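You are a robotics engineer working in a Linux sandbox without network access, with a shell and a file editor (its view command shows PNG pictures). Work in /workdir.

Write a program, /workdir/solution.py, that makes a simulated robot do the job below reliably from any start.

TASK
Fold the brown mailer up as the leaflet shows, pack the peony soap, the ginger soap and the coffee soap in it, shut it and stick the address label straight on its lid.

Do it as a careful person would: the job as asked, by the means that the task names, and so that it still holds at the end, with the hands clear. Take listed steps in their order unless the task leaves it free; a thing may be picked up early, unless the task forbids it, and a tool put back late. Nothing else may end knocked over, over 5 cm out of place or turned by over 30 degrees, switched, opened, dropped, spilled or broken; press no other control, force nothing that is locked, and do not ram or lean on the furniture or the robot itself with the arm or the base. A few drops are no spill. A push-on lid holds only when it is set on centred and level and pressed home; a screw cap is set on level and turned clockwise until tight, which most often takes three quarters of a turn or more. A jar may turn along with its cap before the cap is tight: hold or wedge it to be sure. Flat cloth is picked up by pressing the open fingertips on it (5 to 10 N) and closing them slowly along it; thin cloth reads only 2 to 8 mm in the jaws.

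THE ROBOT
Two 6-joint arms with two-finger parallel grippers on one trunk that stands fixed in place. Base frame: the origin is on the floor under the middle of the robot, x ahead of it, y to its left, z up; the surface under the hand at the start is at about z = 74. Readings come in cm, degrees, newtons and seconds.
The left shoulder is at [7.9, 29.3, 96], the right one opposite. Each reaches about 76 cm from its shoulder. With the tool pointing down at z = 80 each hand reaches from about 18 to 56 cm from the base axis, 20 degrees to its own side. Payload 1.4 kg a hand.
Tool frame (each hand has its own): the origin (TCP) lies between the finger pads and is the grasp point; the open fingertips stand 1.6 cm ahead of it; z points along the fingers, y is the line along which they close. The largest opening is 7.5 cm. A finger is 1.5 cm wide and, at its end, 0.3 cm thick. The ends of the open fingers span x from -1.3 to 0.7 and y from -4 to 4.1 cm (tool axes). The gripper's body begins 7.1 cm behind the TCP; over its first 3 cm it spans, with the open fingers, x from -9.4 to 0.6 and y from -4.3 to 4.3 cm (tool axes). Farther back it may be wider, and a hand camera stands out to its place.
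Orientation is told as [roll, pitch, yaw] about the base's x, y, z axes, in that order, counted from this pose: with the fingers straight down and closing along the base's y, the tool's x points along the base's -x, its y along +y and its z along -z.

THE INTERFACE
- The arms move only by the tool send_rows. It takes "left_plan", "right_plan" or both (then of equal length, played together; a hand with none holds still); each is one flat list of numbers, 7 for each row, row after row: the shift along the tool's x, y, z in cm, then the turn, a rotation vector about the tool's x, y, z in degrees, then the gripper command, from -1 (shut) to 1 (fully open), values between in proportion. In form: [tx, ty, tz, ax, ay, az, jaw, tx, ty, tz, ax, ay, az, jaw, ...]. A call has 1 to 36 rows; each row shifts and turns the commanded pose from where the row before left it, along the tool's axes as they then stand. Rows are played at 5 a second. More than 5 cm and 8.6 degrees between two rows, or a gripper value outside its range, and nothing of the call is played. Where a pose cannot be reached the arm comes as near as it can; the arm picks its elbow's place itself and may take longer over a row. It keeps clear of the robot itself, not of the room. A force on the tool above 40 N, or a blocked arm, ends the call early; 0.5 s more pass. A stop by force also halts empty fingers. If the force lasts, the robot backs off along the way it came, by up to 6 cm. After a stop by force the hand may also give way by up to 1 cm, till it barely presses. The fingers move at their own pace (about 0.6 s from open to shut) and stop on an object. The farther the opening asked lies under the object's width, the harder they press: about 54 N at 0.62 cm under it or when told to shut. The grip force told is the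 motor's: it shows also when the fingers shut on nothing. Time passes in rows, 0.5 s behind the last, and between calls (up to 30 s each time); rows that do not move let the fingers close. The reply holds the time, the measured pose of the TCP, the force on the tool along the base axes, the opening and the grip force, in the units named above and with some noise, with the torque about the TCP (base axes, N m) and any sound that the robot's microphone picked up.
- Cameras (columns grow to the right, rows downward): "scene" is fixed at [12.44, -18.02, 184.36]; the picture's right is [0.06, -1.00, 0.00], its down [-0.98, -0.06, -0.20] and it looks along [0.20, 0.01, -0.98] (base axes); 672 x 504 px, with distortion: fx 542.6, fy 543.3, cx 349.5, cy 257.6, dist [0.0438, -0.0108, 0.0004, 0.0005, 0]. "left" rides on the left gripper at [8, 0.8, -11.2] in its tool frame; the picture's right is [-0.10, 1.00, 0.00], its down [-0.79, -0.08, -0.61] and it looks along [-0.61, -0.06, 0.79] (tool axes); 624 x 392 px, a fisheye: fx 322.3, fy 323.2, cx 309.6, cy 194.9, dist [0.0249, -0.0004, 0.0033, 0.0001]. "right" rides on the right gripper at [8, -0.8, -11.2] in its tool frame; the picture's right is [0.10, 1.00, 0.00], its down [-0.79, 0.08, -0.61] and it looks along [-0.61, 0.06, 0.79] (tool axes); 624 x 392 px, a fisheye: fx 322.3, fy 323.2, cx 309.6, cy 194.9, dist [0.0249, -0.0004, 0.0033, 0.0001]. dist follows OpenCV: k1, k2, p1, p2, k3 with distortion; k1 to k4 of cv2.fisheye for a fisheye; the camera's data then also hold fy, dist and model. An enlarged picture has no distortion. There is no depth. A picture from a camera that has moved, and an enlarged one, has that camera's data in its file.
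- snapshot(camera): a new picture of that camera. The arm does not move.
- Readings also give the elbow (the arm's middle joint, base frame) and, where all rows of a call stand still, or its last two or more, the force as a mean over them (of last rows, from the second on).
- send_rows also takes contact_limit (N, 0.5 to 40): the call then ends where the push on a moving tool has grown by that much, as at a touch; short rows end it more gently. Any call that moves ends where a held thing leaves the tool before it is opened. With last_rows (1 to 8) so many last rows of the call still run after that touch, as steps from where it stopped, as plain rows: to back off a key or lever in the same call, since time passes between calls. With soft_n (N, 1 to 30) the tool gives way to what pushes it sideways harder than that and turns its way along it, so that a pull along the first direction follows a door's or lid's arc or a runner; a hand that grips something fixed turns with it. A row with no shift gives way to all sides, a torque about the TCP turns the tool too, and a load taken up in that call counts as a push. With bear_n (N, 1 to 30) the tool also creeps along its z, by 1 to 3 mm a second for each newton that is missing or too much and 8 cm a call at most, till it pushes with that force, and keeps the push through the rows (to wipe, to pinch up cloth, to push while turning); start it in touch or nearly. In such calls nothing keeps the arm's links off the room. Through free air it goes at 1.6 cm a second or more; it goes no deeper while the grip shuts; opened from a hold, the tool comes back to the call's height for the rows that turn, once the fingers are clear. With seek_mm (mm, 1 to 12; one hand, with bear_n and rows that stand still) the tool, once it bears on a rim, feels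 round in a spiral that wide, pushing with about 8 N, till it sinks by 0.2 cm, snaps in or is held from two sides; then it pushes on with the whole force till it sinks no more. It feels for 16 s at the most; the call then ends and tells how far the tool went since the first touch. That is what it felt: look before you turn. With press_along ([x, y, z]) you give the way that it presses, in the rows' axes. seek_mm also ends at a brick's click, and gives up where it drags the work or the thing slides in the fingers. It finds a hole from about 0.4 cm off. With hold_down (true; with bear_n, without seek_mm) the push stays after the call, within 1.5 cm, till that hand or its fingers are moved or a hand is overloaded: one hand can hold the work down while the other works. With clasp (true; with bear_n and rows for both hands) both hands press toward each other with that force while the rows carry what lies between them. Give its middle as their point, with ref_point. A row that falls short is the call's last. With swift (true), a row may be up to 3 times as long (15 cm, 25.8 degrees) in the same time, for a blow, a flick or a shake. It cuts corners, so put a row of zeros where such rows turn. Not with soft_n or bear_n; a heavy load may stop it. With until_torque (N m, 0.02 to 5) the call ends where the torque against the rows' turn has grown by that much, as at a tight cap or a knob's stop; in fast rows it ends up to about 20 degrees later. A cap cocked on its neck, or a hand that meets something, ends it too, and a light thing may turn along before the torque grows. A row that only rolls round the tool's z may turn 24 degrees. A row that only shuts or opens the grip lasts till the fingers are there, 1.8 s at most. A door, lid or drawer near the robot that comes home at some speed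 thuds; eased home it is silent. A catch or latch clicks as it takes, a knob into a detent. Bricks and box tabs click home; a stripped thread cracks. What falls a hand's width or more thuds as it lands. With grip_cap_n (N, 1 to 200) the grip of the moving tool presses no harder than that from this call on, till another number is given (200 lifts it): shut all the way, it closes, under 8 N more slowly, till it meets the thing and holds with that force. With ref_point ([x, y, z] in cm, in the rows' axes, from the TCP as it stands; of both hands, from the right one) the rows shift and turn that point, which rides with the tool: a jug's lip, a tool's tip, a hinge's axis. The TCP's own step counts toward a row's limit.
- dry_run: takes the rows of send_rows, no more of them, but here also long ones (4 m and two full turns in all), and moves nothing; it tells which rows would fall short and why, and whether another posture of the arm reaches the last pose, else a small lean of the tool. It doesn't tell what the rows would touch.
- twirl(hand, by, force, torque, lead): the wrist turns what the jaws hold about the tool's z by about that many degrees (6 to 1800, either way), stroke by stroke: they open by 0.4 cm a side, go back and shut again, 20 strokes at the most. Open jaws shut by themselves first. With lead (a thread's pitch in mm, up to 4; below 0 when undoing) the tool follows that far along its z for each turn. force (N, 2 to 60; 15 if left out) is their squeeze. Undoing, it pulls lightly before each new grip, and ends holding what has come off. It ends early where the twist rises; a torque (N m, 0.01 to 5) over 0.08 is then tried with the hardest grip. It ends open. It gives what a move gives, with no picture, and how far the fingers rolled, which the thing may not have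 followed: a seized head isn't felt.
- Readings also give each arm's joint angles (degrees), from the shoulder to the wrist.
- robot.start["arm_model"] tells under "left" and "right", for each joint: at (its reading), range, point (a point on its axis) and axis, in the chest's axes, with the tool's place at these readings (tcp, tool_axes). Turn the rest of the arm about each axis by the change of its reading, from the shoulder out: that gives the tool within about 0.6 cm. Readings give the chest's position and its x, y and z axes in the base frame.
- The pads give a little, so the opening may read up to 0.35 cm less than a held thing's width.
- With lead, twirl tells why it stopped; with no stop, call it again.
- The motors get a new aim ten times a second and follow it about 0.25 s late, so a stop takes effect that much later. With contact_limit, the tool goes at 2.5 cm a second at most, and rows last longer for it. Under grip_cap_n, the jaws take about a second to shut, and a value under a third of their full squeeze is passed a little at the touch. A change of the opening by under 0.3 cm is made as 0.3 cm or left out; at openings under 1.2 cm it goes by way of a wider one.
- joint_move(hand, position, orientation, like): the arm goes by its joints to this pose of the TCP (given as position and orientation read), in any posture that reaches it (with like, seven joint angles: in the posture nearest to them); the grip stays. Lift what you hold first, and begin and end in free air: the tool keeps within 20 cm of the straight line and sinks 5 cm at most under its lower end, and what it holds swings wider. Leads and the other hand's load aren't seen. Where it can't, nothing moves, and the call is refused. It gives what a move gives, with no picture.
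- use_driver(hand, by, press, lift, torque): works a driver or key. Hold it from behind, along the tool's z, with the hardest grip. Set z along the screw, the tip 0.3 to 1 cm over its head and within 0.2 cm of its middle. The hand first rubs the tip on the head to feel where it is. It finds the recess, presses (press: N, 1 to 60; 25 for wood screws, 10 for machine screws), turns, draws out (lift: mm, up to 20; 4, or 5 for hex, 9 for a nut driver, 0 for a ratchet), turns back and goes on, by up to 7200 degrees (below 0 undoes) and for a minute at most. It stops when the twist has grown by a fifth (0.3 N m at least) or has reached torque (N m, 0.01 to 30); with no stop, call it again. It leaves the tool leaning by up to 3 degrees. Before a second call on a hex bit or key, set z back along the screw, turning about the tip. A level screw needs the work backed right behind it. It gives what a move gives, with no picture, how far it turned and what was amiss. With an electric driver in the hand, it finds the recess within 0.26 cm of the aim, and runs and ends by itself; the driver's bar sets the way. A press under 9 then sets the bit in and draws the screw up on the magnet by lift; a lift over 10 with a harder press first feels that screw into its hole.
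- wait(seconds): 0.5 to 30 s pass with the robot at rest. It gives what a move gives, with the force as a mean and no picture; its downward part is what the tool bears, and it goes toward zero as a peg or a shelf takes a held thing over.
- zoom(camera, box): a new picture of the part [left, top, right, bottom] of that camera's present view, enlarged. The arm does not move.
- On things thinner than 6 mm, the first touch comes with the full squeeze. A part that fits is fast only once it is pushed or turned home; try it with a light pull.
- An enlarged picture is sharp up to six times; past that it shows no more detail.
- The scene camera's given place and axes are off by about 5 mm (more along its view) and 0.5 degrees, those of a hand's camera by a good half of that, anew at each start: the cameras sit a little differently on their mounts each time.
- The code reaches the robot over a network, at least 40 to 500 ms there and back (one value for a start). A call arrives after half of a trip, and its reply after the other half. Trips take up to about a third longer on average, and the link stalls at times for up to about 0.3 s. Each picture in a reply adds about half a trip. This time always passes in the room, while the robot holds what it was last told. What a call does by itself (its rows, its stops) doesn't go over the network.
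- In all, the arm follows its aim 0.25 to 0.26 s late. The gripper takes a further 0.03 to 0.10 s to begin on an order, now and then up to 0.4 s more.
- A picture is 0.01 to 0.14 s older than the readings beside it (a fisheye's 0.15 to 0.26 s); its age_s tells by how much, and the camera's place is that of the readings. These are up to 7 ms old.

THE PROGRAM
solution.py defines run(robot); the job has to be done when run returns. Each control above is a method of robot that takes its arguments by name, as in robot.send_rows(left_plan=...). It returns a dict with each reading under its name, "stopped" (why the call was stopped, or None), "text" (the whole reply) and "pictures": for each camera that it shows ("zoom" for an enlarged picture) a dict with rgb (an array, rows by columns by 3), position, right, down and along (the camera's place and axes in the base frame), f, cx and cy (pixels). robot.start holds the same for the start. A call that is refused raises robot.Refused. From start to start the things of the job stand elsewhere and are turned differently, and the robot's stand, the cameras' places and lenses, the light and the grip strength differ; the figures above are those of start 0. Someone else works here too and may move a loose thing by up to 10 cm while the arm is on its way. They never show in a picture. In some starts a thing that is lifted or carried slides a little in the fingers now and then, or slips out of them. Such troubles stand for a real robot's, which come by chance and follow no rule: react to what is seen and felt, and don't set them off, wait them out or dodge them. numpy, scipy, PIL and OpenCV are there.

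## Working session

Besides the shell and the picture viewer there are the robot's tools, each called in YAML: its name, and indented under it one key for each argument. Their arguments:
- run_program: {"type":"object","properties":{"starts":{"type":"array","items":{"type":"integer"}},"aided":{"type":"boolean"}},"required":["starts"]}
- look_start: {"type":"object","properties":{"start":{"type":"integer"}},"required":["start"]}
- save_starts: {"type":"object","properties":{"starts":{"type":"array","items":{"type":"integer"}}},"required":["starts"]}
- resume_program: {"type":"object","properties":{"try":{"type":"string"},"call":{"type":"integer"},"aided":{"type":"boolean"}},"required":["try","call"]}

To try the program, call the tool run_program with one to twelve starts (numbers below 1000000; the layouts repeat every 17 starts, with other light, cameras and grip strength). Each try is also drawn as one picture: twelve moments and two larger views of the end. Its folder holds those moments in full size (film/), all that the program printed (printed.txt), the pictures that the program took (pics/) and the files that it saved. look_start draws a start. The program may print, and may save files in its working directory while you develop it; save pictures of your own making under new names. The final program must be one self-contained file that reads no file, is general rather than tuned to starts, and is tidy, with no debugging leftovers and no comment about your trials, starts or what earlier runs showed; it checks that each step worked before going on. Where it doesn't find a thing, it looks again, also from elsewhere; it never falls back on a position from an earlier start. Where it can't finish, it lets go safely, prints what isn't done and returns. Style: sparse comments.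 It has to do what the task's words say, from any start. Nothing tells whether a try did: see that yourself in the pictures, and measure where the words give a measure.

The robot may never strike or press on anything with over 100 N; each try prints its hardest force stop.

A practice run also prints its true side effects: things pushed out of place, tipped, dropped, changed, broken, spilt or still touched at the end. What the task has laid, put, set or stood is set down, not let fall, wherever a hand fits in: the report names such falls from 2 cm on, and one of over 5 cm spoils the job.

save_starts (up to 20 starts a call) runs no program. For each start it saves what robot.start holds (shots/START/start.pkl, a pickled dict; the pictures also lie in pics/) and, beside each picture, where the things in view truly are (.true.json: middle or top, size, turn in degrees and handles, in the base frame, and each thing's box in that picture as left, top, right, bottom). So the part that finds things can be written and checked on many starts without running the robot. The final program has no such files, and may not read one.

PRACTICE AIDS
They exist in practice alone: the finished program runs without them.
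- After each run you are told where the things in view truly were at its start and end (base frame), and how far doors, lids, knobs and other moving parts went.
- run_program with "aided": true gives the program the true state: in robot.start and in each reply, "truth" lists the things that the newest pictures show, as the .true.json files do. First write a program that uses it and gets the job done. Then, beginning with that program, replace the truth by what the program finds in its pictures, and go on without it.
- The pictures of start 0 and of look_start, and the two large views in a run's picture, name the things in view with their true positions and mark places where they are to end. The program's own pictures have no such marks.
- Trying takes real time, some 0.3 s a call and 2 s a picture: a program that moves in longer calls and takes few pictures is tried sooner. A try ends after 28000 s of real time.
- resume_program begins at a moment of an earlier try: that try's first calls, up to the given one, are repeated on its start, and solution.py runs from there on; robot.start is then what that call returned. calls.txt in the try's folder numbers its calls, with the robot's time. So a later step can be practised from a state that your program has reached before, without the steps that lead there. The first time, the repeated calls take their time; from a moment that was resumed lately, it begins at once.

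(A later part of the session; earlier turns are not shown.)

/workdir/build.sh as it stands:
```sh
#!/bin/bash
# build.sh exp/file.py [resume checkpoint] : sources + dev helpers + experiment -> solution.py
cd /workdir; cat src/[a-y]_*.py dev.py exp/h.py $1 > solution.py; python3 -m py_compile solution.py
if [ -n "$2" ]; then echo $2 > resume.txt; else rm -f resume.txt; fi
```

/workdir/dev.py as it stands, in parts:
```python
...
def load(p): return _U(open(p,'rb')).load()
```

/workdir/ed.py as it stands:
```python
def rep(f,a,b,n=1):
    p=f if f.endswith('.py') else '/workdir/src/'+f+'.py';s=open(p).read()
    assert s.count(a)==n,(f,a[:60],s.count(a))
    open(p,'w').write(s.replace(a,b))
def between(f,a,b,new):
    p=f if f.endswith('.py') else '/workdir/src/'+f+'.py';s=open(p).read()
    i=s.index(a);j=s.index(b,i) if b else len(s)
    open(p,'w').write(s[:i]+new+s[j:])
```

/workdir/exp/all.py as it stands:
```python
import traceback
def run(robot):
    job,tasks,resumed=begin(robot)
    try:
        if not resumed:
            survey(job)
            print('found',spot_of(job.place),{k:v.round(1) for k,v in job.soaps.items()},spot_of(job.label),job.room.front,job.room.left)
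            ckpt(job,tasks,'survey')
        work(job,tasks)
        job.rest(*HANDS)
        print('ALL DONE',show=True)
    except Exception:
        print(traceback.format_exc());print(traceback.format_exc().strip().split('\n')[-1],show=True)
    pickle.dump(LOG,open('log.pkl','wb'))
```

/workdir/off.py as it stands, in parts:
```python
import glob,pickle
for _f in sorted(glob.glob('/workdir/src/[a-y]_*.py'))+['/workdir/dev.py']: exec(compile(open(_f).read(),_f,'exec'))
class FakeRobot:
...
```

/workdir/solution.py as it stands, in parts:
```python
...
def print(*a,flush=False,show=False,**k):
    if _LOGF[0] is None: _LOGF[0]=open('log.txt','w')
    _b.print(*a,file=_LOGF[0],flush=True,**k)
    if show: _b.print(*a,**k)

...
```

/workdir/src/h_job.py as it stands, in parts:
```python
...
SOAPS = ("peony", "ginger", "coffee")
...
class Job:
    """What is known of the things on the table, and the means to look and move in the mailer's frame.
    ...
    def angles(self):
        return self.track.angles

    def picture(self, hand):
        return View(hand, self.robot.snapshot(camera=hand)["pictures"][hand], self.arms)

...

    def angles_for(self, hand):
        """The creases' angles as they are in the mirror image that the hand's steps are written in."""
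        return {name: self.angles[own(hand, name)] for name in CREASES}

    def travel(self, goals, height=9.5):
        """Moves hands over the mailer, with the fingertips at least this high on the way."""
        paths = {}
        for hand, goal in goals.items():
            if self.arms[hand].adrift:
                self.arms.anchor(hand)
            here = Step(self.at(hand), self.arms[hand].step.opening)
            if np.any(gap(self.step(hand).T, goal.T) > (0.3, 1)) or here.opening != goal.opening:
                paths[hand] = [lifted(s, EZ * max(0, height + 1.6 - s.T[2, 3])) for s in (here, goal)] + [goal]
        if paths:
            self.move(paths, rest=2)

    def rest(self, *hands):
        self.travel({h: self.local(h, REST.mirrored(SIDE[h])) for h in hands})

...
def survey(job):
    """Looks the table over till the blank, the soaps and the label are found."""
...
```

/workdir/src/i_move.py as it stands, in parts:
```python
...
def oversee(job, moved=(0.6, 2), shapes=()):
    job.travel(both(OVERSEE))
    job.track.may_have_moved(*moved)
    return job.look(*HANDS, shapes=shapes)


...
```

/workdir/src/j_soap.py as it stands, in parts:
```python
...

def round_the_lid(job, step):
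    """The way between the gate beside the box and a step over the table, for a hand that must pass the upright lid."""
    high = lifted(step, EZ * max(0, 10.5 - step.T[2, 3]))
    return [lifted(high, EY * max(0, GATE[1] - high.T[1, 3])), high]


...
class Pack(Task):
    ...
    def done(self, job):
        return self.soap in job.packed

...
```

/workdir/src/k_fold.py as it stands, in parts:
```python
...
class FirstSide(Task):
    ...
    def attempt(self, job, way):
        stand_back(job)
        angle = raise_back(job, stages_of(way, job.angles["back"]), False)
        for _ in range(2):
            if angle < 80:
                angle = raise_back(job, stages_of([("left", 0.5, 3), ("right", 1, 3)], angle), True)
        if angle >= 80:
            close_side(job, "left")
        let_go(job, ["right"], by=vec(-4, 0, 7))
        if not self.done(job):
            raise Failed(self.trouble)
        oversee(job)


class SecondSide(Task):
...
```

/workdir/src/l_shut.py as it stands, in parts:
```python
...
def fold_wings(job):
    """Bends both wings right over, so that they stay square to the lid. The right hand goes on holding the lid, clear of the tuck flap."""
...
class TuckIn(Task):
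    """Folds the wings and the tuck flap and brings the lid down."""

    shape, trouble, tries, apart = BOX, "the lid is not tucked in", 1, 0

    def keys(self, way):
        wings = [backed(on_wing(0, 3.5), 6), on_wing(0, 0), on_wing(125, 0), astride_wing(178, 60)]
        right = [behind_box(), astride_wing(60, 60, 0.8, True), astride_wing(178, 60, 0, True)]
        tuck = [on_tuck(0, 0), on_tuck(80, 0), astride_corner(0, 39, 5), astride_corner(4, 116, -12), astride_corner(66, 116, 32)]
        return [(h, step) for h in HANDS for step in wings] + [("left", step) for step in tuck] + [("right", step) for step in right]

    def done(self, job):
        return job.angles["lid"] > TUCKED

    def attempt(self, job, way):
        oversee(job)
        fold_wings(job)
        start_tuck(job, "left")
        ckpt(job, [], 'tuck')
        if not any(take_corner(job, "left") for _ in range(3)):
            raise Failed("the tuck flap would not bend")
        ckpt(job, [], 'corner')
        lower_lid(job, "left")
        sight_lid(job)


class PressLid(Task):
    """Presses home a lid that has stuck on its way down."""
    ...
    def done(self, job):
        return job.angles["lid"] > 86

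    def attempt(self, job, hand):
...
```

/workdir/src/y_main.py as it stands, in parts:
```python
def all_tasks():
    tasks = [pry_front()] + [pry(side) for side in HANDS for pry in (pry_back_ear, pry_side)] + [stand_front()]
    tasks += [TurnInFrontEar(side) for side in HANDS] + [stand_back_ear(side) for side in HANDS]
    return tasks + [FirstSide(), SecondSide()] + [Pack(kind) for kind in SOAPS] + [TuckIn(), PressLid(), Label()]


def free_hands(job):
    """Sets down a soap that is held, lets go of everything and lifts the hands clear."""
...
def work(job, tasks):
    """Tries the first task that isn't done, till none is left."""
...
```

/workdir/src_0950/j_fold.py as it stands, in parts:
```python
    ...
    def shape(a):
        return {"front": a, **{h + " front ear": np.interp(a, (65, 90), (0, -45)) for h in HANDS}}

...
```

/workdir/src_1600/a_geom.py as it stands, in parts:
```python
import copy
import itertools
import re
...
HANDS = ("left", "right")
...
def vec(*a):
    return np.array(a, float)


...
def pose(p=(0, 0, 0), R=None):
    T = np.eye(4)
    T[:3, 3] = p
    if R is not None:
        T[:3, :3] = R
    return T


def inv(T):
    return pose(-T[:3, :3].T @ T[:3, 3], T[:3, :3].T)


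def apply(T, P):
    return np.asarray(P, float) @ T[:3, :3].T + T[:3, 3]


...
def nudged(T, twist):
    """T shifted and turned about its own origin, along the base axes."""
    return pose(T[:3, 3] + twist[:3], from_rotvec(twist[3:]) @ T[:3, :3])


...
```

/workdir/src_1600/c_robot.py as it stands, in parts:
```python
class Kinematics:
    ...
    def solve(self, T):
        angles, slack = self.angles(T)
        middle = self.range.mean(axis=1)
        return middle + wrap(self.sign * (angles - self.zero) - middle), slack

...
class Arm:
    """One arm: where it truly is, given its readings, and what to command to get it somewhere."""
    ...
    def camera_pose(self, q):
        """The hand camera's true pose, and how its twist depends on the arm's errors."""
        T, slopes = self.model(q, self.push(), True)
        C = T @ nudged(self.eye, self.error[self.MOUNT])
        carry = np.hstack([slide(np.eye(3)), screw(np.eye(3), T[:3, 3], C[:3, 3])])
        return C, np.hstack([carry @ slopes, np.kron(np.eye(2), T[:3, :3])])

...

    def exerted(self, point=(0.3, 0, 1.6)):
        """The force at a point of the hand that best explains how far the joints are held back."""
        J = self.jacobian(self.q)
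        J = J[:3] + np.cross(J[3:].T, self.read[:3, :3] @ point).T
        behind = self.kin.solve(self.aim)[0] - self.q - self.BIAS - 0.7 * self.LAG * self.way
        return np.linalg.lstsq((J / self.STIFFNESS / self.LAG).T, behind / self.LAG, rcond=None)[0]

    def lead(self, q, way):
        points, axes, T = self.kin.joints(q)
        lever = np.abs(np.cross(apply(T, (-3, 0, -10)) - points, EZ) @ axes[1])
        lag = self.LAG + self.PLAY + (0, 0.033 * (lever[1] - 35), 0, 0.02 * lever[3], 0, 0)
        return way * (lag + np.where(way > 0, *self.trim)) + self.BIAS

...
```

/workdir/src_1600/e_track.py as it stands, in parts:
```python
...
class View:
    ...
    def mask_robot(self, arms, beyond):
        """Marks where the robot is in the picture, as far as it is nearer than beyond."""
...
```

```bash
cd /workdir && cat src/b_camera.py src/d_mailer.py src/e_track.py src/f_find.py
```

```text
class Camera:
    """A picture with its lens model; T is the camera's pose (right, down, along)."""

    def __init__(self, picture):
        self.rgb = picture["rgb"]
        u, _, v = np.linalg.svd(np.array([picture["right"], picture["down"], picture["along"]]).T)
        self.T = pose(picture["position"], u @ v)
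        self.f = vec(picture["f"], picture.get("fy", picture["f"]))
        self.c = vec(picture["cx"], picture["cy"])
        self.fisheye = picture.get("model") == "fisheye"
        self.dist = np.array(picture.get("dist", np.zeros(5)), float)
        self.size = vec(self.rgb.shape[1], self.rgb.shape[0])

    def pixels(self, P):
        """Pixels of points given in the camera's own frame."""
        k = self.dist
        if self.fisheye:
            r = np.maximum(np.hypot(P[..., 0], P[..., 1]), 1e-9)
            t = np.arctan2(r, P[..., 2])
            t2 = t * t
            xy = P[..., :2] * (t * (1 + t2 * (k[0] + t2 * (k[1] + t2 * (k[2] + t2 * k[3])))) / r)[..., None]
        else:
            xy = np.clip(P[..., :2] / np.maximum(P[..., 2:], 1e-3), -1.3, 1.3)
            x, y = xy[..., 0], xy[..., 1]
            r2 = x * x + y * y
            g = 1 + r2 * (k[0] + r2 * (k[1] + r2 * k[4]))
            xy = np.stack([x * g + 2 * k[2] * x * y + k[3] * (r2 + 2 * x * x),
                           y * g + k[2] * (r2 + 2 * y * y) + 2 * k[3] * x * y], -1)
        return xy * self.f + self.c

    def project(self, P):
        return self.pixels(apply(inv(self.T), P))

    def inside(self, uv, border=2):
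        return np.all((uv >= border) & (uv <= self.size - 1 - border), -1)

    def rays(self, uv):
        """Unit rays through pixels, in the camera's own frame."""
        K = np.array([[self.f[0], 0, self.c[0]], [0, self.f[1], self.c[1]], [0, 0, 1]])
        undistort = cv2.fisheye.undistortPoints if self.fisheye else cv2.undistortPoints
        xy = undistort(np.asarray(uv, float).reshape(-1, 1, 2), K, self.dist)[:, 0]
        d = np.column_stack([xy, np.ones(len(xy))])
        return d / np.linalg.norm(d, axis=1, keepdims=True)

    def on_plane(self, uv, z):
        d = self.rays(uv) @ self.T[:3, :3].T
        return self.T[:3, 3] + d * ((z - self.T[2, 3]) / d[:, 2:])

    def sample(self, P, image=None):
        """The picture resampled at a grid of points, and where that grid is in view."""
        uv = self.project(P).astype(np.float32)
        image = self.rgb if image is None else image
        return cv2.remap(image, uv[..., 0], uv[..., 1], cv2.INTER_LINEAR), self.inside(uv)


# The blank in its own frame (cm): origin under the middle of the base, x toward the lid, y to the left.
CARD = 0.28
HALF_X, HALF_Y, WALL = 5.9, 10.8, 6.75
LID_X, TUCK_X, TUCK_END = 12.65, 24.15, 30.3
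TOP_Y, INNER_Y, INNER_END = 17.65, 18.35, 24.82
EAR_Y, EAR_END, WING_Y, WING_END = 10.5, 15.95, 9.73, 15.57


def blank_panels():
    """name: (parent, point on the crease, crease axis, outline)."""
    def both(half):
        return half + [(x, -y) for x, y in half[::-1]]

    notch = [(-12.63 + 1.07 * sin(a), 1.07 * cos(a)) for a in (0, 25, 50, 77)]
    panels = {
        "base": (None, None, None, both([(-HALF_X, HALF_Y), (HALF_X, HALF_Y)])),
        "front": ("base", (-HALF_X, 0), EY, both([(-HALF_X, EAR_Y), (-12.63, EAR_Y)] + notch)),
        "back": ("base", (HALF_X, 0), -EY, both([(HALF_X, EAR_Y), (LID_X, EAR_Y)])),
        "lid": ("back", (LID_X, 0), -EY, both([(LID_X, WING_Y), (TUCK_X, WING_Y)])),
        "tuck": ("lid", (TUCK_X, 0), -EY,
                 both([(TUCK_X, 9.22), (28.1, 9.22), (28.95, 9.05), (29.65, 8.58), (30.13, 7.87), (TUCK_END, 7.0)])),
    }
    ear = [(6.17, EAR_Y), (6.17, 15.55), (6.57, EAR_END), (10.85, EAR_END), (12.22, 13.5), (12.42, EAR_Y)]
    wing = [(12.95, WING_Y), (13.1, 10.75), (13.55, 11.8), (14.2, 12.7), (15.1, 13.65), (16.3, 14.6),
            (17.8, WING_END), (21.4, WING_END), (23.45, WING_Y)]
    for hand, s in SIDE.items():
        def side(points):
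            return [(x, s * y) for x, y in points]

        def strip(y0, x0, y1, x1):
            return side([(-x0, y0), (x0, y0), (x1, y1), (-x1, y1)])

        panels[hand + " outer"] = ("base", (0, s * HALF_Y), s * EX, strip(HALF_Y, 6.02, TOP_Y, 6.02))
        panels[hand + " top"] = (hand + " outer", (0, s * TOP_Y), s * EX, strip(TOP_Y, 5.62, INNER_Y, 5.6))
        panels[hand + " inner"] = (hand + " top", (0, s * INNER_Y), s * EX, strip(INNER_Y, 5.6, INNER_END, 5.33))
        panels[hand + " front ear"] = ("front", (0, s * EAR_Y), s * EX, side([(-x, y) for x, y in ear]))
        panels[hand + " back ear"] = ("back", (0, s * EAR_Y), s * EX, side(ear))
        panels[hand + " wing"] = ("lid", (0, s * WING_Y), s * EX, side(wing))
    return panels


PANELS = blank_panels()
NAMES = list(PANELS)
CREASES = NAMES[1:]


def fold(angles):
    """For each panel, the map from flat coordinates to the folded mailer's."""
    frames = {"base": np.eye(4)}
    for name in CREASES:
        parent, point, axis, _ = PANELS[name]
        frames[name] = frames[parent] @ turn_about(vec(*point, CARD / 2), axis, angles.get(name, 0.0))
    return frames


def moved_by(name):
    return [] if name == "base" else [name] + moved_by(PANELS[name][0])


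def sides_of(outline):
    """Start, end and outward normal of each side of a polygon."""
    a = np.array(outline, float)
    b = np.roll(a, -1, axis=0)
    t = unit(b - a) * np.sign(np.sum(a[:, 0] * b[:, 1] - a[:, 1] * b[:, 0]))
    return a, b, np.column_stack([t[:, 1], -t[:, 0]])


def panel_bounds():
    """Each panel's convex outline as rows of (normal, distance)."""
    bounds = np.tile(vec(0, 0, 1), (len(NAMES), 12, 1))
    for k, name in enumerate(NAMES):
        a, _, n = sides_of(cv2.convexHull(np.float32(PANELS[name][3]))[:, 0])
        bounds[k, :len(a)] = np.column_stack([n, dot(a, n)])
    return bounds


BOUNDS = panel_bounds()


def depth_in(points):
    """How far flat points (..., panel, 2) lie inside their panels."""
    return np.min(BOUNDS[..., 2] - dot(points[..., None, :], BOUNDS[..., :2]), axis=-1)


def edge_samples(step=0.7):
    """Points along all panel outlines: panel, place, outward normal, and the panel across a crease or -1."""
    rows = []
    for k, name in enumerate(NAMES):
        for a, b, n in zip(*sides_of(PANELS[name][3])):
            count = max(1, int(norm(b - a) / step))
            for s in (np.arange(count) + 0.5) / count:
                p = a + s * (b - a)
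                across = np.flatnonzero(depth_in(np.tile(p + 0.05 * n, (len(NAMES), 1))) > 0)
                rows.append((k, *p, 0, *n, 0, across[0] if len(across) else -1))
    rows = np.array(rows)
    return rows[:, 0].astype(int), rows[:, 1:4], rows[:, 4:7], rows[:, 7].astype(int)


EDGE_PANEL, EDGE_POINT, EDGE_NORMAL, EDGE_ACROSS = edge_samples()
CARRIES = np.array([[c in moved_by(name) for c in CREASES] for name in NAMES], float)


def edge_points(angles, outward=0.0):
    """Points along the panels' edges, for the mailer in a given shape."""
    F = np.array(list(fold(angles).values()))[EDGE_PANEL]
    return dot(F[:, :3, :3], (EDGE_POINT + outward * EDGE_NORMAL)[:, None]) + F[:, :3, 3]


def hits(frames, eye, points):
    """For each ray from eye through a point and each panel: where it meets it, in units of the point's range."""
    back = np.array([inv(F) for F in frames])
    origin = back[:, :3, :3] @ eye + back[:, :3, 3]
    ray = np.einsum("kij,nj->nki", back[:, :3, :3], points - eye)
    t = (CARD / 2 - origin[:, 2]) / np.where(np.abs(ray[..., 2]) < 1e-9, 1e-9, ray[..., 2])
    inside = depth_in(origin[:, :2] + t[..., None] * ray[..., :2]) > 0
    return np.where(inside & (t > 0), t, np.inf)


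def box_corners(x, y, z):
    return np.array([(a, b, c) for a in x for b in y for c in z], float)


def hand_parts(hand, opening):
    """The hand as convex pieces in its tool frame."""
    finger = [(1.6, -0.4, 0.25), (0.0, -1.4, 0.45), (-1.7, -3.0, 0.7), (-5.5, -6.8, 2.3), (-7.1, -7.6, 2.3)]
    parts = []
    for s in (1, -1):
        rings = [box_corners((x, 0.65), (s * opening / 2, s * (opening / 2 + thick)), (z,)) for z, x, thick in finger]
        parts += [np.vstack(rings[:3]), np.vstack(rings[2:])]
    y = 0.8 * SIDE[hand]
    return parts + [box_corners((-9.4, 0.6), (-4.3, 4.3), (-7.1, -10.1)),
                    box_corners((-7.6, -1.2), (-3.2, 3.2), (-10.1, -20.0)),
                    np.vstack([box_corners((-1.5,), (-1.2, 1.2), (-11, -14)), box_corners((9,), (y - 1, y + 1), (-13, -15))]),
                    box_corners((6.3, 11.5), (y - 2.2, y + 2.2), (-10.2, -15.5))]


def hand_points(hand, opening):
    """Points spread over the hand, in its tool frame."""
    points = np.vstack([(part + (part[:, None] - part) * s).reshape(-1, 3)
                        for part in hand_parts(hand, opening) for s in (0, 1 / 3)])
    points = points[np.argsort(-norm(points - (-2, 0, -9)))]
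    return points[np.unique(np.round(points / 2.2), axis=0, return_index=True)[1]]


def signed(image):
    return np.clip(2 * image - 1, -1, 1)


class View:
    """A picture prepared for telling card and other things from the blue table; source is the camera that took it."""

    def __init__(self, source, picture, arms):
        self.source = source
        self.camera = Camera(picture)
        self.given = self.camera.T
        self.q = arms[source].kin.solve(self.given @ inv(arms[source].eye))[0] if source in HANDS else None
        smooth = cv2.GaussianBlur(self.camera.rgb.astype(np.float32), (0, 0), 0.8)
        self.warm = (smooth[..., 0] - smooth[..., 2]) / (smooth.sum(axis=2) + 60)
        self.light = np.log(smooth.sum(axis=2) + 40)
        self.camera.T = arms[source].camera_pose(self.q)[0] if source in HANDS else self.given
        self.mask_robot(arms, 45 if source in HANDS else 200)
        clear = self.hidden == 0
        red = np.log((smooth[..., 0] + 15) / (smooth[..., 2] + 15))
        red -= np.percentile(red[clear], 10)
        self.glare = self.light - np.percentile(self.light[clear & (red < 0.06)], 70)
        self.foreign = signed(np.maximum(red - 0.06, 0.4 * (self.glare - 0.3)) / 0.28)

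    def values(self, image, points):
        """An image's values at points in the room; NaN where they are out of view."""
        uv = self.camera.project(points)
        u, v = np.moveaxis(np.int32(np.clip(uv + 0.5, 0, self.camera.size - 1)), -1, 0)
        return np.where(self.camera.inside(uv) & (self.hidden[v, u] == 0), image[v, u], np.nan)

    def without(self, place, angles):
        """The map of what isn't table, with the mailer left out."""
        image, points = self.foreign.copy(), apply(inv(self.camera.T) @ place, edge_points(angles, 0.25))
        for k in range(len(NAMES)):
            ahead = points[(EDGE_PANEL == k) & (unit(points)[:, 2] > 0.2)]
            if len(ahead):
                cv2.fillPoly(image, [np.int32(self.camera.pixels(ahead))], 0.0)
        return image

    def mask_robot(self, arms, beyond):
        """Marks where the robot is in the picture, as far as it is nearer than beyond."""
        cam = self.camera
        mask = np.zeros(cam.rgb.shape[:2], np.uint8)
        for hand in HANDS:
            arm = arms[hand]
            T = arm.at if hand != self.source else cam.T @ inv(nudged(arm.eye, arm.error[Arm.MOUNT]))
            parts = [apply(T, part) for part in hand_parts(hand, arm.width)]
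            if hand == self.source:
                parts = parts[:5]
            else:
                joints = arm.kin.joints(arm.q)[0]
                cube = box_corners(*[(-3.3, 3.3)] * 3)
                parts += [np.vstack([a + cube, b + cube]) for a, b in zip(joints[1:4], joints[2:5])]
            for part in parts:
                local = apply(inv(cam.T), np.vstack([part, (part[:, None] + part).reshape(-1, 3) / 2]))
                if local[:, 2].min() > -2 and norm(local).min() < beyond:
                    cv2.fillConvexPoly(mask, cv2.convexHull(np.int32(cam.pixels(local))), 1)
        self.hidden = cv2.dilate(mask, np.ones((7, 7), np.uint8))

    def along(self, image, uv, normal, offsets):
        grid = np.float32(uv[:, None] + normal[:, None] * offsets[:, None])
        return cv2.remap(image, grid[..., 0], grid[..., 1], cv2.INTER_LINEAR, borderMode=cv2.BORDER_REPLICATE)


def find_fingertip(rgb, guess):
    """The pixel of a dark fingertip against a bright ground, or None."""
    u, v = np.int32(guess)
    patch = np.float32(rgb[v - 18:v + 26, u - 20:u + 20].max(axis=2))
    patch = cv2.resize(patch, None, fx=4, fy=4, interpolation=cv2.INTER_CUBIC)
    dark, bright = np.percentile(patch[-24:], 15), np.median(patch[:64])
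    if bright < 1.8 * dark + 20:
        return None
    labels = cv2.connectedComponents(np.uint8(patch < (dark + bright) / 2))[1]
    ys, xs = np.nonzero(labels == np.bincount(labels[-16:].ravel(), minlength=2)[1:].argmax() + 1)
    end = ys < ys.min() + 16
    if ys.min() == 0 or np.ptp(xs[end]) > 40:
        return None
    return vec(u - 20, v - 18) + (vec(xs[end].mean(), ys.min()) + 0.5) / 4 - 0.5


def visible_edges(camera, place, angles):
    """The mailer's edges that a camera sees: pixel, normal, slopes of the pixel's offset, and their kind."""
    folded = fold(angles)
    frames = np.array([place @ folded[name] for name in NAMES])
    eye = camera.T[:3, 3]
    R = frames[EDGE_PANEL, :3, :3]
    middle = dot(R, (EDGE_POINT + CARD / 2 * EZ)[:, None]) + frames[EDGE_PANEL, :3, 3]
    outward, up = dot(R, EDGE_NORMAL[:, None]), R[:, :, 2]
    facing = dot(unit(eye - middle), up)
    P = middle + up * np.sign(facing)[:, None] * CARD / 2
    uv = camera.project(P)
    keep = camera.inside(uv, 5) & (np.abs(facing) > 0.12) & ((P - eye) @ camera.T[:3, 2] > 2)
    index = np.flatnonzero(keep)
    t = hits(frames, eye, P[index] - 0.15 * outward[index])
    t[np.arange(len(index)), EDGE_PANEL[index]] = np.inf
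    index = index[t.min(axis=1) > 1]
    P, uv, outward, up = P[index], uv[index], outward[index], up[index]
    tangent = unit(camera.project(P + 0.05 * np.cross(up, outward)) - uv)
    normal = tangent[:, ::-1] * (1, -1)
    normal *= np.sign(dot(normal, camera.project(P + 0.05 * outward) - uv))[:, None]
    push = np.column_stack([dot(camera.project(P + 0.02 * e) - uv, normal) / 0.02 for e in np.eye(3)])
    aside = unit(push)
    against_card = np.isfinite(hits(frames, eye, P + 0.5 * aside).min(axis=1))

    def turning(point, axes):
        return np.radians(np.cross(P - point, push) @ axes.T)

    creases = np.zeros((len(P), len(CREASES)))
    for k, name in enumerate(CREASES):
        F = frames[k + 1]
        creases[:, k] = turning(apply(F, (*PANELS[name][1], CARD / 2)), F[:3, :3] @ PANELS[name][2])
    creases *= CARRIES[EDGE_PANEL[index]]
    slopes = np.hstack([push, turning(place[:3, 3], np.eye(3)), creases, -push, -turning(eye, np.eye(3))])
    across = EDGE_ACROSS[index]
    bend = dot(frames[across, :3, 2], up)
    useful = (across < 0) | (bend < 0.85)
    return uv[useful], normal[useful], slopes[useful], against_card[useful], index[useful]
< truncated lines 318-360 >
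... self.cov @ slopes.T + sigma ** 2 * np.eye(len(slopes)))
        self.shift(gain @ surprise)
        self.cov -= gain @ slopes @ self.cov

    def shift(self, d):
        self.place = nudged(self.place, d[self.PLACE])
        self.angles = {name: self.angles[name] + x for name, x in zip(CREASES, d[self.ANGLES])}
        self.scene_error += d[self.BLOCK["scene"]]
        for hand in HANDS:
            self.arms[hand].error += d[self.BLOCK[hand]]

    def kept(self):
        return copy.deepcopy((self.place, self.angles, self.cov, self.scene_error, self.seen_from, [self.arms[h].error for h in HANDS]))

    def restore(self, kept):
        self.place, self.angles, self.cov, self.scene_error, self.seen_from, errors = copy.deepcopy(kept)
        for hand, error in zip(HANDS, errors):
            self.arms[hand].error = error

    def forget(self, k, sigma):
        self.cov[k, :] = self.cov[:, k] = 0
        self.cov[k, k] = sigma ** 2

    def expect(self, angles, sigma):
        for name, angle in angles.items():
            self.angles[name] = float(angle)
            self.forget(6 + CREASES.index(name), sigma)

    def may_have_moved(self, far, turn):
        self.cov[[0, 1, 5], [0, 1, 5]] += vec(far, far, turn) ** 2

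    def age(self, hand):
        """The part of an arm's error that its model doesn't cover fades as the arm moves on."""
        arm, first = self.arms[hand], self.BLOCK[hand].start
        k = np.arange(first, first + 30)[Arm.PASSING]
        keep = 0.9 * np.exp(-norm(arm.q - self.seen_from[hand]) / 60)
        arm.error[Arm.PASSING] *= keep
        self.cov[k, :] *= keep
        self.cov[:, k] *= keep
        self.cov[k, k] += (1 - keep ** 2) * Arm.SPREAD[Arm.PASSING] ** 2
        self.seen_from[hand] = arm.q

    def fit_mount(self, hand, views):
        """Places the hand's camera by where the open fingertips appear in its pictures."""
        arm, cam = self.arms[hand], views[0].camera
        columns = np.arange(len(self.cov))[self.BLOCK[hand]][Arm.MOUNT]
        for tip in (vec(0.6, 3.98, 1.6), vec(0.6, -3.98, 1.6)):
            def pixel(change):
                return cam.pixels(apply(inv(nudged(arm.eye, arm.error[Arm.MOUNT] + change)), tip))

            found = [find_fingertip(view.camera.rgb, pixel(0)) for view in views]
            found = [uv for uv in found if uv is not None and norm(uv - pixel(0)) < 17]
            if found:
                slopes = np.zeros((2, len(self.cov)))
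                slopes[:, columns] = np.transpose([(pixel(0.01 * e) - pixel(0)) / 0.01 for e in np.eye(6)])
                self.measure(slopes, np.median(found, axis=0) - pixel(0), 0.8)

    def camera_pose(self, view):
        if view.source == "scene":
            return nudged(view.given, self.scene_error), np.eye(6)
        return self.arms[view.source].camera_pose(view.q)

    def fit(self, views, shapes=()):
        """Brings the estimate in line with the pictures, in that one of several shapes which they bear out best.

        Returns the share of the expected edges that was found.
        """
        for hand in {view.source for view in views} & set(HANDS):
            self.age(hand)
        G = [np.eye(self.OWN, len(self.cov))]
        poses = []
        for view in views:
            T, slopes = self.camera_pose(view)
            G.append(np.zeros((6, len(self.cov))))
            G[-1][:, self.BLOCK[view.source]] = slopes
            poses.append(T)
            view.camera.T = T
            view.mask_robot(self.arms, norm(T[:3, 3] - self.place[:3, 3]) + 12)
        G = np.vstack(G)
        if shapes:
            self.expect(shapes[0], 3)
            doubtful = np.any([CARRIES[:, CREASES.index(name)] for name in shapes[0]], axis=0)
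            y = self.align(views, poses, G @ self.cov @ G.T + 1e-4 * np.eye(len(G)), doubtful)[0]
            place = nudged(self.place, y[self.PLACE])
            angles = {name: self.angles[name] + x for name, x in zip(CREASES, y[self.ANGLES])}
            self.scores = [sum(support(view, place, {**angles, **shape}) for view in views) for shape in shapes]
            self.expect(shapes[np.argmax(self.scores)], 3)
        prior = G @ self.cov @ G.T + 1e-4 * np.eye(len(G))
        y, info, found = self.align(views, poses, prior)
        gain = self.cov @ G.T @ np.linalg.inv(prior)
        self.shift(gain @ y)
        targets = [nudged(T, d) for T, d in zip(poses, y[self.OWN:].reshape(-1, 6))]
        left = [twist_between(self.camera_pose(view)[0], T) for view, T in zip(views, targets)]
        self.shift(gain @ np.concatenate([np.zeros(self.OWN), *left]))
        self.cov -= gain @ (prior - np.linalg.inv(info)) @ gain.T
        self.cov = (self.cov + self.cov.T) / 2
        for view in views:
            view.camera.T = self.camera_pose(view)[0]
        return found

    def align(self, views, poses, prior, ignored=np.zeros(len(NAMES), bool)):
        y, stiff = np.zeros(len(prior)), np.linalg.inv(prior)
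        for trust in (1, 0.8, 0.6, 0.4, 0.25, 0.12, 0.05, 0, 0):
            place = nudged(self.place, y[self.PLACE])
            angles = {name: self.angles[name] + x for name, x in zip(CREASES, y[self.ANGLES])}
            rows = []
            for k, (view, T) in enumerate(zip(views, poses)):
                own = slice(self.OWN + 6 * k, self.OWN + 6 * k + 6)
                view.camera.T = nudged(T, y[own])
                uv, normal, slopes, against_card, index = visible_edges(view.camera, place, angles)
                if not len(uv):
                    continue
                J = np.zeros((len(uv), len(y)))
                J[:, :self.OWN], J[:, own] = slopes[:, :self.OWN], slopes[:, self.OWN:]
                spread = np.minimum(trust * np.sqrt(dot(J @ prior, J)), 22) + 1.3
                offsets, strength = edge_strength(view, uv, normal, against_card, np.ceil(2.2 * spread.max()))
                peaks = strength * (strength >= ndimage.maximum_filter1d(strength, 3, axis=1))
                score = np.minimum(peaks, 1.2) * np.exp(-0.35 * (offsets / spread[:, None]) ** 2)
                best = np.argmax(score * (np.abs(offsets) < 2.2 * spread[:, None]), axis=1)
                n = np.arange(len(uv))
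                a, b, c = (strength[n, np.clip(best + i, 0, len(offsets) - 1)] for i in (-1, 0, 1))
                d = offsets[best] + 0.25 * np.clip((c - a) / np.maximum(2 * b - a - c, 1e-6), -1, 1)
                weight = np.clip((peaks[n, best] - 0.2) / 0.6, 0, 1) * (np.abs(d) < 2.2 * spread)
                free = (view.along(view.hidden, uv, normal, np.zeros(1))[:, 0] == 0) & ~ignored[EDGE_PANEL[index]]
                rows.append((J[free], d[free], weight[free], spread[free]))
                view.last = uv[free], normal[free], d[free], weight[free]
            if not rows:
                return 0 * y, stiff, 0.0
            J, d, weight, spread = (np.concatenate(part) for part in zip(*rows))
            step = np.zeros(len(y))
            for _ in range(6):
                w = weight / (1 + ((d - J @ step) / (0.6 * spread)) ** 2) / (spread + 0.5) ** 2
                info = stiff + J.T @ (J * w[:, None])
                step = np.linalg.solve(info, J.T @ (w * d) - stiff @ y)
            y += step
        return y, info, np.sum((weight > 0.2) & (np.abs(d - J @ step) < 1.5)) / max(1, len(d))


SOAP = vec(7.6, 4.6, 2.0)
LABEL, LABEL_Z = vec(6.0, 9.0), 7.6


def shares(view, image, where, *groups):
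    """For each spot and each group of a thing's points, the sum of an image's values there over the group's size."""
    cuts = np.cumsum([len(group) for group in groups])[:-1]
    out = []
    for part in np.array_split(where, len(where) // 2000 + 1):
        values = np.nan_to_num(view.values(image, laid_at(part, np.vstack(groups))))
        out.append([v.mean(axis=1) for v in np.split(values, cuts, axis=1)])
    return np.hstack(out)


def border(size, offset, z, count=5):
    """Points along the four sides of a rectangle, offset outward."""
    a, b, n = sides_of(box_corners((-1, 1), (-1, 1), (0,))[[0, 1, 3, 2], :2] * size[:2] / 2)
    points = a[:, None] + (b - a)[:, None] * (np.arange(count)[:, None] + 0.5) / count + offset * n[:, None]
    return np.dstack([points, np.full((4, count), z)])


def mailer_scores(views, place, angles, where):
    """How well the pictures show card inside the mailer's outline and none outside, for each spot."""
    frames = np.array(list(fold(angles).values()))
    inner, outer = edge_points(angles, -1.3), edge_points(angles, 1.5)
    score = 0
    for view in views:
        eye = apply(inv(place), view.camera.T[:3, 3])
        rim = np.flatnonzero(np.isinf(hits(frames, eye, outer).min(axis=1)))[::3]
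        if len(rim):
            card = signed(np.minimum(view.warm - 0.09, 0.45 - view.warm) / 0.08)
            inside, outside = shares(view, card, where, inner[rim], outer[rim])
            score = score + (inside - outside) / 2
    return score


def find_mailer(views, angles):
    """Where the mailer lies, and how well the pictures bear that out."""
    where = spots((24, 62, 2.5), (-20, 32, 2.5), (-180, 174, 6))
    for far, step, turn in ((2, 1, 6), (1, 0.5, 2), (0, 1, 0)):
        scores = mailer_scores(views, on_table(40, 0, 0), angles, where)
        where = spots_round(where[np.argmax(scores)], far, step, turn, 2 * step)
    return where[0], scores.max()


def fit_soap(view, image, spot):
    """Refines a soap's spot by its silhouette, whose size tells how far off it is. Returns the spot, its height and the fit."""
    corners, height = box_corners(*[(-x / 2, x / 2) for x in SOAP[:2]], (0, SOAP[2])), 0.0
    for far, turn in ((1.5, 15), (1.0, 8), (0.6, 6), (0.24, 2.4)):
        eye = apply(inv(on_table(*spot)), view.camera.T[:3, 3]) - height * EZ
        shadow = eye + (corners - eye) * eye[2] / (eye[2] - corners[:, 2:])
        a, b, n = sides_of(cv2.convexHull(np.float32(shadow[:, :2]))[:, 0])
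        rim = [(p + s * unit(q - p), m) for p, q, m in zip(a, b, n) for s in np.arange(0.3, norm(q - p), 0.6)]
        points, normals = np.pad(np.swapaxes(rim, 0, 1), ((0, 0), (0, 0), (0, 1)))
        groups = [np.vstack([points + s * x * normals for x in (0.15, 0.3, 0.3 + far / 2)]) for s in (-1, 1)]
        options = []
        for rise in (-far / 2, 0, far / 2):
            where = spots_round(spot + rot(EZ, spot[2]) @ eye * (1, 1, 0) * rise / eye[2], far, far / 3, turn, turn / 3)
            inside, outside = shares(view, image, where, *[group + (height + rise) * EZ for group in groups])
            fits = (inside - outside) / 2 - 0.02 * (height + rise) ** 2
            options.append((where[np.argmax(fits)], height + rise, fits.max()))
        spot, height, fit = max(options, key=lambda option: option[2])
    return spot, height, fit


def soap_kind(view, spot, height):
    """Tells the soaps apart by the colour of their ends against that of the paper band."""
    ends, band = (laid_at(spot, box_corners(x, (-1.6, -0.8, 0, 0.8, 1.6), (SOAP[2] + height,)))
                  for x in ((-3.3, -2.8, 2.8, 3.3), (-1.4, -0.7, 0, 0.7, 1.4)))
    ends, band = (np.array([view.values(c + 10.0, points) for c in np.moveaxis(view.camera.rgb, -1, 0)]) for points in (ends, band))
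    if min(np.isfinite(ends[0]).sum(), np.isfinite(band[0]).sum()) < 8:
        return None
    red, green, blue = np.log(np.nanmedian(ends, axis=1) / np.nanpercentile(band, 70, axis=1))
    if red < -0.42:
        return "coffee" if blue < red - 0.15 else None
    if blue < green - 0.18:
        return "ginger"
    return "peony" if green < min(red, blue) - 0.03 and green < -0.08 else None


def find_soaps(view, image, where):
    """For each soap that a picture shows at one of the given spots: how well it fits, and its spot."""
    top = box_corners((-3.1, -1.6, 0, 1.6, 3.1), (-1.6, 0, 1.6), (SOAP[2],))
    inside, *sides = shares(view, image, where, top, *border(SOAP, 1.8, SOAP[2] / 2))
    scores, found = np.minimum(inside, 0.3 * inside - 0.7 * np.mean(sides, axis=0)), {}
    for _ in range(9):
        if scores.max() < 0.4:
            break
        guess = where[np.argmax(scores)]
        spot, height, fit = fit_soap(view, image, guess)
        alike = np.abs(wrap(where[:, 2] - guess[2], 180)) < (99 if fit > 0.6 else 25)
        scores[alike & (norm(where[:, :2] - guess[:2]) < 4)] = 0
        kind = soap_kind(view, spot, height)
        if kind and fit > found.get(kind, (0.45,))[0]:
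            found[kind] = fit, spot
    return found


def find_label(view, where):
    """The likeliest spot of the label, white with the dark feeder behind it, and how well it fits."""
    white, dark = signed((view.glare + 0.25) / 0.7), signed(np.minimum(-view.glare / 0.4, (0.13 - view.warm) / 0.08))
    behind = box_corners((5, 7, 9), (-3.5, 0, 3.5), (LABEL_Z,))
    inside, outside = border(LABEL, -0.7, LABEL_Z, 7), border(LABEL, 1.0, LABEL_Z)
    for step in (0.5, 0.25, 0.1):
        parts = shares(view, white, where, *inside, *outside)
        scores = np.sort(parts[:4] - parts[4:], axis=0)[:3].mean(axis=0) / 2
        scores = np.minimum(scores, 0.2 + shares(view, dark, where, behind)[0])
        best = where[np.argmax(scores)]
        where = spots_round(best, 2 * step, step, 16 * step, 8 * step)
    return best, scores.max()


def fit_label(view, T, spread):
    """Refines the label's pose by its white outline. Returns the pose and the share of it that was found."""
    a, b, n = sides_of(box_corners((-1, 1), (-1, 1), (0,))[[0, 1, 3, 2], :2] * LABEL / 2)
    points = np.column_stack([np.concatenate([a + s * (b - a) for s in np.linspace(0.06, 0.94, 16)]), np.zeros(64)])
    along, outward = (np.column_stack([np.tile(v, (16, 1)), np.zeros(64)]) for v in (unit(b - a), n))
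    y, white = np.zeros(6), cv2.GaussianBlur(np.float32(view.camera.rgb.min(axis=2)), (0, 0), 0.8) + 13

    def pixels(y, offset=0):
        return view.camera.project(apply(nudged(T, y), points + offset))

    for reach in (22, 14, 8, 4, 3):
        uv = pixels(y)
        normal = unit(pixels(y, 0.05 * along) - uv)[:, ::-1] * (1, -1)
        normal *= np.sign(dot(normal, pixels(y, 0.05 * outward) - uv))[:, None]
        offsets = np.arange(-reach - 8, reach + 8.1, 0.5)
        light = view.along(white, uv, normal, offsets)
        beyond = ndimage.maximum_filter1d(light, 12, axis=1)[:, 25:-7]
        step = (light[:, 13:-19] - np.maximum(light[:, 19:-13], beyond)) / np.percentile(light, 90)
        d = offsets[16:-16][np.argmax(step + 0.5 * (light[:, 13:-19] - light[:, 19:-13]) / np.percentile(light, 90), axis=1)]
        free = view.camera.inside(uv, 4) & (view.along(view.hidden, uv, normal, offsets[::8]).max(axis=1) == 0)
        seen = free & (step.max(axis=1) > 0.12)
        found = uv + d[:, None] * normal

        def misfit(y):
            return np.r_[dot(pixels(y) - found, normal)[seen], y / spread]

        fit = optimize.least_squares(misfit, y, loss="cauchy", f_scale=max(1.0, reach / 5))
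        y = fit.x
    return nudged(T, y), np.sum(np.abs(fit.fun[:-6]) < 1.2) / len(points)
```

```bash
cd /workdir && cp -r src src_1820 && sed -n '/^def edge_strength/,/def shift/p' src/e_track.py; cat > unused.py <<'EOF'
import ast,re,sys,glob
s=open(sys.argv[1]).read()
t=ast.parse(s)
names=set()
for n in ast.walk(t):
    if isinstance(n,(ast.FunctionDef,ast.ClassDef)): names.add(n.name)
    if isinstance(n,ast.Attribute) and isinstance(n.ctx,ast.Store): names.add(n.attr)
    if isinstance(n,ast.Name) and isinstance(n.ctx,ast.Store): names.add(n.id)
    if isinstance(n,ast.alias): names.add(n.name)
    if isinstance(n,ast.arg): names.add(n.arg)
used={n.id for n in ast.walk(t) if isinstance(n,ast.Name) and isinstance(n.ctx,ast.Load)}|{n.attr for n in ast.walk(t) if isinstance(n,ast.Attribute) and isinstance(n.ctx,ast.Load)}
print('unused:',sorted(n for n in names-used if not n.startswith('_')))
for f in ast.walk(t):
    if isinstance(f,ast.FunctionDef):
        st={n.id for n in ast.walk(f) if isinstance(n,ast.Name) and isinstance(n.ctx,ast.Store)}|{a.arg for a in f.args.args}
        ld={n.id for n in ast.walk(f) if isinstance(n,ast.Name) and isinstance(n.ctx,ast.Load)}
        u=st-ld-{'_','self'}
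        if u: print(f.name,u)
EOF
cat > final.py <<'EOF'
import glob,re
s=''.join(open(f).read() for f in sorted(glob.glob('/workdir/src/[a-y]_*.py')))
s=''.join(l for l in s.splitlines(True) if not re.match(r'\s*(S|ckpt|tab)\(',l))
compile(s,'solution.py','exec')
open('/workdir/final_solution.py','w').write(s)
print(len(s.splitlines()),'lines; longest',max(map(len,s.splitlines())))
EOF
python3 final.py; python3 unused.py final_solution.py
```

```text
def edge_strength(view, uv, normal, against_card, reach):
    """How much each offset along the normal looks like the expected edge."""
    offsets = np.arange(-reach - 1.5, reach + 1.6, 0.5)
    warm, light = (view.along(image, uv, normal, offsets) for image in (view.warm, view.light))
    cooler, darker = warm[:, :-6] - warm[:, 6:], light[:, :-6] - light[:, 6:]
    strength = np.where(against_card[:, None], np.abs(darker) / 0.25, cooler / 0.16)
    strength *= np.clip(warm[:, :-6] / 0.08, 0, 1)
    return offsets[3:-3], strength * (view.along(view.hidden, uv, normal, offsets[3:-3]) == 0)


def support(view, place, angles):
    """How well a picture bears out the edges of a mailer in this place and shape."""
    uv, normal, _, against_card, _ = visible_edges(view.camera, place, angles)
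    if not len(uv):
        return 0.0
    offsets, strength = edge_strength(view, uv, normal, against_card, 4)
    found = np.max(np.clip(strength, 0, 1) * np.exp(-0.5 * (offsets / 3.0) ** 2), axis=1)
    return np.sum((found - 0.3) * (view.along(view.hidden, uv, normal, np.zeros(1))[:, 0] == 0))


class Tracker:
    """Kalman filter over the mailer's place and creases and the errors of the arms and cameras."""

    PLACE, ANGLES, OWN = slice(0, 6), slice(6, 22), 22
    BLOCK = {"left": slice(22, 52), "right": slice(52, 82), "scene": slice(82, 88)}

    def __init__(self, arms):
        self.arms = arms
        self.place = on_table(0, 0, 0)
        self.angles = dict.fromkeys(CREASES, 0.0)
        self.scene_error = np.zeros(6)
        self.cov = np.diag(np.r_[2, 2, 0.01, 0.01, 0.01, 4, [0.1] * 16, Arm.SPREAD, Arm.SPREAD, [0.5] * 3, [0.4] * 3] ** 2)
        self.seen_from = {h: arms[h].q for h in HANDS}
        for hand in HANDS:
            q = arms[hand].kin.solve(pose((38, 12 * SIDE[hand], 82), TOOL_DOWN))[0]
            slopes = np.zeros((3, len(self.cov)))
            slopes[:, self.BLOCK[hand]][:, :24] = arms[hand].model(q, 0.0, True)[1][:3]
            self.measure(slopes, np.zeros(3), 0.45)

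    def measure(self, slopes, surprise, sigma):
        gain = self.cov @ slopes.T @ np.linalg.inv(slopes @ self.cov @ slopes.T + sigma ** 2 * np.eye(len(slopes)))
        self.shift(gain @ surprise)
        self.cov -= gain @ slopes @ self.cov

    def shift(self, d):
2721 lines; longest 168
unused: ['angles_for', 'exerted', 'numpy', 'on_plane', 'run', 'sample']
round_the_lid {'job'}
keys {'way'}
attempt {'way'}
keys {'way'}
attempt {'way'}
keys {'way'}
attempt {'way'}
keys {'way'}
attempt {'way'}
way {'spot'}
```

```bash
cd /workdir && cat > /tmp/e4.py <<'EOF'
exec(open('/workdir/ed.py').read())
open('/workdir/src/b_camera.py','w').write('''

class Camera:
    """A hand camera's picture with its fisheye lens model; T is the camera's pose (right, down, along)."""

    def __init__(self, picture):
        self.rgb = picture["rgb"]
        u, _, v = np.linalg.svd(np.array([picture["right"], picture["down"], picture["along"]]).T)
        self.T = pose(picture["position"], u @ v)
        self.f = vec(picture["f"], picture["fy"])
        self.c = vec(picture["cx"], picture["cy"])
        self.dist = np.array(picture["dist"], float)
        self.size = vec(self.rgb.shape[1], self.rgb.shape[0])

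    def pixels(self, P):
        """Pixels of points given in the camera's own frame."""
        k = self.dist
        r = np.maximum(np.hypot(P[..., 0], P[..., 1]), 1e-9)
        t = np.arctan2(r, P[..., 2])
        t2 = t * t
        return P[..., :2] * (t * (1 + t2 * (k[0] + t2 * (k[1] + t2 * (k[2] + t2 * k[3])))) / r)[..., None] * self.f + self.c

    def project(self, P):
        return self.pixels(apply(inv(self.T), P))

    def inside(self, uv, border=2):
        return np.all((uv >= border) & (uv <= self.size - 1 - border), -1)
''')
rep('e_track','''source is the camera that took it."""''','''source is the hand that took it."""''')
rep('e_track','''        self.given = self.camera.T
        self.q = arms[source].kin.solve(self.given @ inv(arms[source].eye))[0] if source in HANDS else None
''','''        self.q = arms[source].kin.solve(self.camera.T @ inv(arms[source].eye))[0]
''')
rep('e_track','''        self.camera.T = arms[source].camera_pose(self.q)[0] if source in HANDS else self.given
        self.mask_robot(arms, 45 if source in HANDS else 200)
''','''        self.camera.T = arms[source].camera_pose(self.q)[0]
        self.mask_robot(arms, 45)
''')
rep('e_track',', "scene": slice(82, 88)}','}')
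rep('e_track','        self.scene_error = np.zeros(6)\n','')
rep('e_track',', Arm.SPREAD, [0.5] * 3, [0.4] * 3]',', Arm.SPREAD]')
rep('e_track','        self.scene_error += d[self.BLOCK["scene"]]\n','')
rep('e_track','self.cov, self.scene_error, self.seen_from','self.cov, self.seen_from',2)
rep('e_track','''        if view.source == "scene":
            return nudged(view.given, self.scene_error), np.eye(6)
''','')
rep('e_track','{view.source for view in views} & set(HANDS)','{view.source for view in views}')
rep('e_track','''            self.scores = [sum''','''            scores = [sum''')
rep('e_track','np.argmax(self.scores)','np.argmax(scores)')
rep('e_track','''                view.last = uv[free], normal[free], d[free], weight[free]
''','')
between('h_job','    def angles_for(','    def travel(','')
s=open('/workdir/src/c_robot.py').read()
i=s.index('    def exerted(');j=s.index('    def lead(')
import textwrap
open('/workdir/dev.py','a').write('\n'+textwrap.dedent(s[i:j])+'Arm.exerted=exerted\n')
between('c_robot','    def exerted(','    def lead(','')
rep('j_soap','def round_the_lid(job, step)','def round_the_lid(step)')
s=open('/workdir/src/j_soap.py').read().replace('round_the_lid(job, ','round_the_lid(');open('/workdir/src/j_soap.py','w').write(s)
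EOF
python3 /tmp/e4.py; python3 final.py; python3 unused.py final_solution.py; grep -n "fy\b\|\"model\"\|\"dist\"" start0/pics/000_left.json runs/095_start17/pics/*left.json | head -5; awk 'length>140' final_solution.py | wc -l;  awk 'length>130' final_solution.py | wc -l; awk 'length>120' final_solution.py | wc -l; python3 - <<'EOF'
import pickle
d=pickle.load(open('/workdir/shots/3/start.pkl','rb'))
print({k:(v if k!='rgb' else 0) for k,v in d['pictures']['left'].items()})
EOF
```

```text
2676 lines; longest 168
unused: ['numpy', 'run']
keys {'way'}
attempt {'way'}
keys {'way'}
attempt {'way'}
keys {'way'}
attempt {'way'}
keys {'way'}
attempt {'way'}
way {'spot'}
start0/pics/000_left.json:1:{"position": [27.29, 18.69, 106.57], "right": [0.1047, 0.9945, 0.0023], "down": [0.7821, -0.0838, 0.6176], "along": [0.6143, -0.0628, -0.7866], "f": 322.3, "cx": 309.6, "cy": 194.9, "fy": 323.2, "dist": [0.0249, -0.0004, 0.0033, 0.0001], "model": "fisheye", "age_s": 0.254}
runs/095_start17/pics/000_left.json:1:{"position": [22.69, 13.75, 106.63], "right": [0.1071, 0.9941, -0.013], "down": [0.7863, -0.0766, 0.6131], "along": [0.6085, -0.0759, -0.7899], "f": 322.3, "cx": 309.6, "cy": 194.9, "fy": 323.2, "dist": [0.0249, -0.0004, 0.0033, 0.0001], "model": "fisheye", "age_s": 0.191}
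runs/095_start17/pics/003_left.json:1:{"position": [23.6, 23.55, 108.54], "right": [0.5687, 0.816, 0.1038], "down": [0.527, -0.4583, 0.7157], "along": [0.6316, -0.3523, -0.6906], "f": 322.3, "cx": 309.6, "cy": 194.9, "fy": 323.2, "dist": [0.0249, -0.0004, 0.0033, 0.0001], "model": "fisheye", "age_s": 0.19}
runs/095_start17/pics/007_left.json:1:{"position": [36.52, 37.77, 105.59], "right": [0.9001, -0.0099, 0.4354], "down": [-0.2743, -0.7896, 0.549], "along": [0.3384, -0.6136, -0.7134], "f": 322.3, "cx": 309.6, "cy": 194.9, "fy": 323.2, "dist": [0.0249, -0.0004, 0.0033, 0.0001], "model": "fisheye", "age_s": 0.177}
runs/095_start17/pics/010_left.json:1:{"position": [31.41, 35.86, 105.51], "right": [0.0895, 0.9958, 0.0229], "down": [0.6188, -0.0736, 0.7821], "along": [0.7804, -0.0559, -0.6227], "f": 322.3, "cx": 309.6, "cy": 194.9, "fy": 323.2, "dist": [0.0249, -0.0004, 0.0033, 0.0001], "model": "fisheye", "age_s": 0.172}
1
19
69
{'position': array([ 21.85,  26.74, 106.52]), 'right': array([0.1018, 0.9948, 0.0076]), 'down': array([ 0.7835, -0.0848,  0.6155]), 'along': array([ 0.613 , -0.0568, -0.788 ]), 'f': 322.3, 'cx': 309.6, 'cy': 194.9, 'fy': 323.2, 'dist': array([ 0.0249, -0.0004,  0.0033,  0.0001]), 'model': 'fisheye', 'age_s': 0.222, 'rgb': 0}
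```

```bash
cd /workdir && cat > /tmp/e5.py <<'EOF'
exec(open('/workdir/ed.py').read())
between('y_main','def run(robot)','','''def report(job):
    undone = ["folding the mailer"] * (len(job.locked) < 2) + [f"packing the {kind} soap" for kind in SOAPS if kind not in job.packed]
    undone += ["shutting the lid"] * (not PressLid().done(job)) + ["sticking the label on"] * (not job.labelled)
    print(f"Not done: {', '.join(undone)}." if undone else "The mailer is folded, packed, shut and labelled.")


def run(robot):
    job = Job(robot)
    try:
        survey(job)
        work(job, all_tasks())
        job.rest(*HANDS)
    except (Failed, robot.Refused) as trouble:
        print(f"Stopped: {trouble}.")
        with contextlib.suppress(robot.Refused):
            free_hands(job)
    report(job)
''')
rep('a_geom','import copy\n','import contextlib\nimport copy\n')
rep('l_shut','BOX, "the lid is not tucked in", 1, 0','BOX, "the lid is not tucked in", 3, 0')
rep('l_shut','''        oversee(job)
        fold_wings(job)
''','''        if not oversee(job):
            return
        self.tries = 0
        fold_wings(job)
''')
rep('l_shut','''        return job.angles["lid"] > 86
''','''        return bool(job.angles["lid"] > 86)
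''')
EOF
python3 /tmp/e5.py; python3 final.py; ./build.sh exp/all.py
```

```text
2683 lines; longest 168
```

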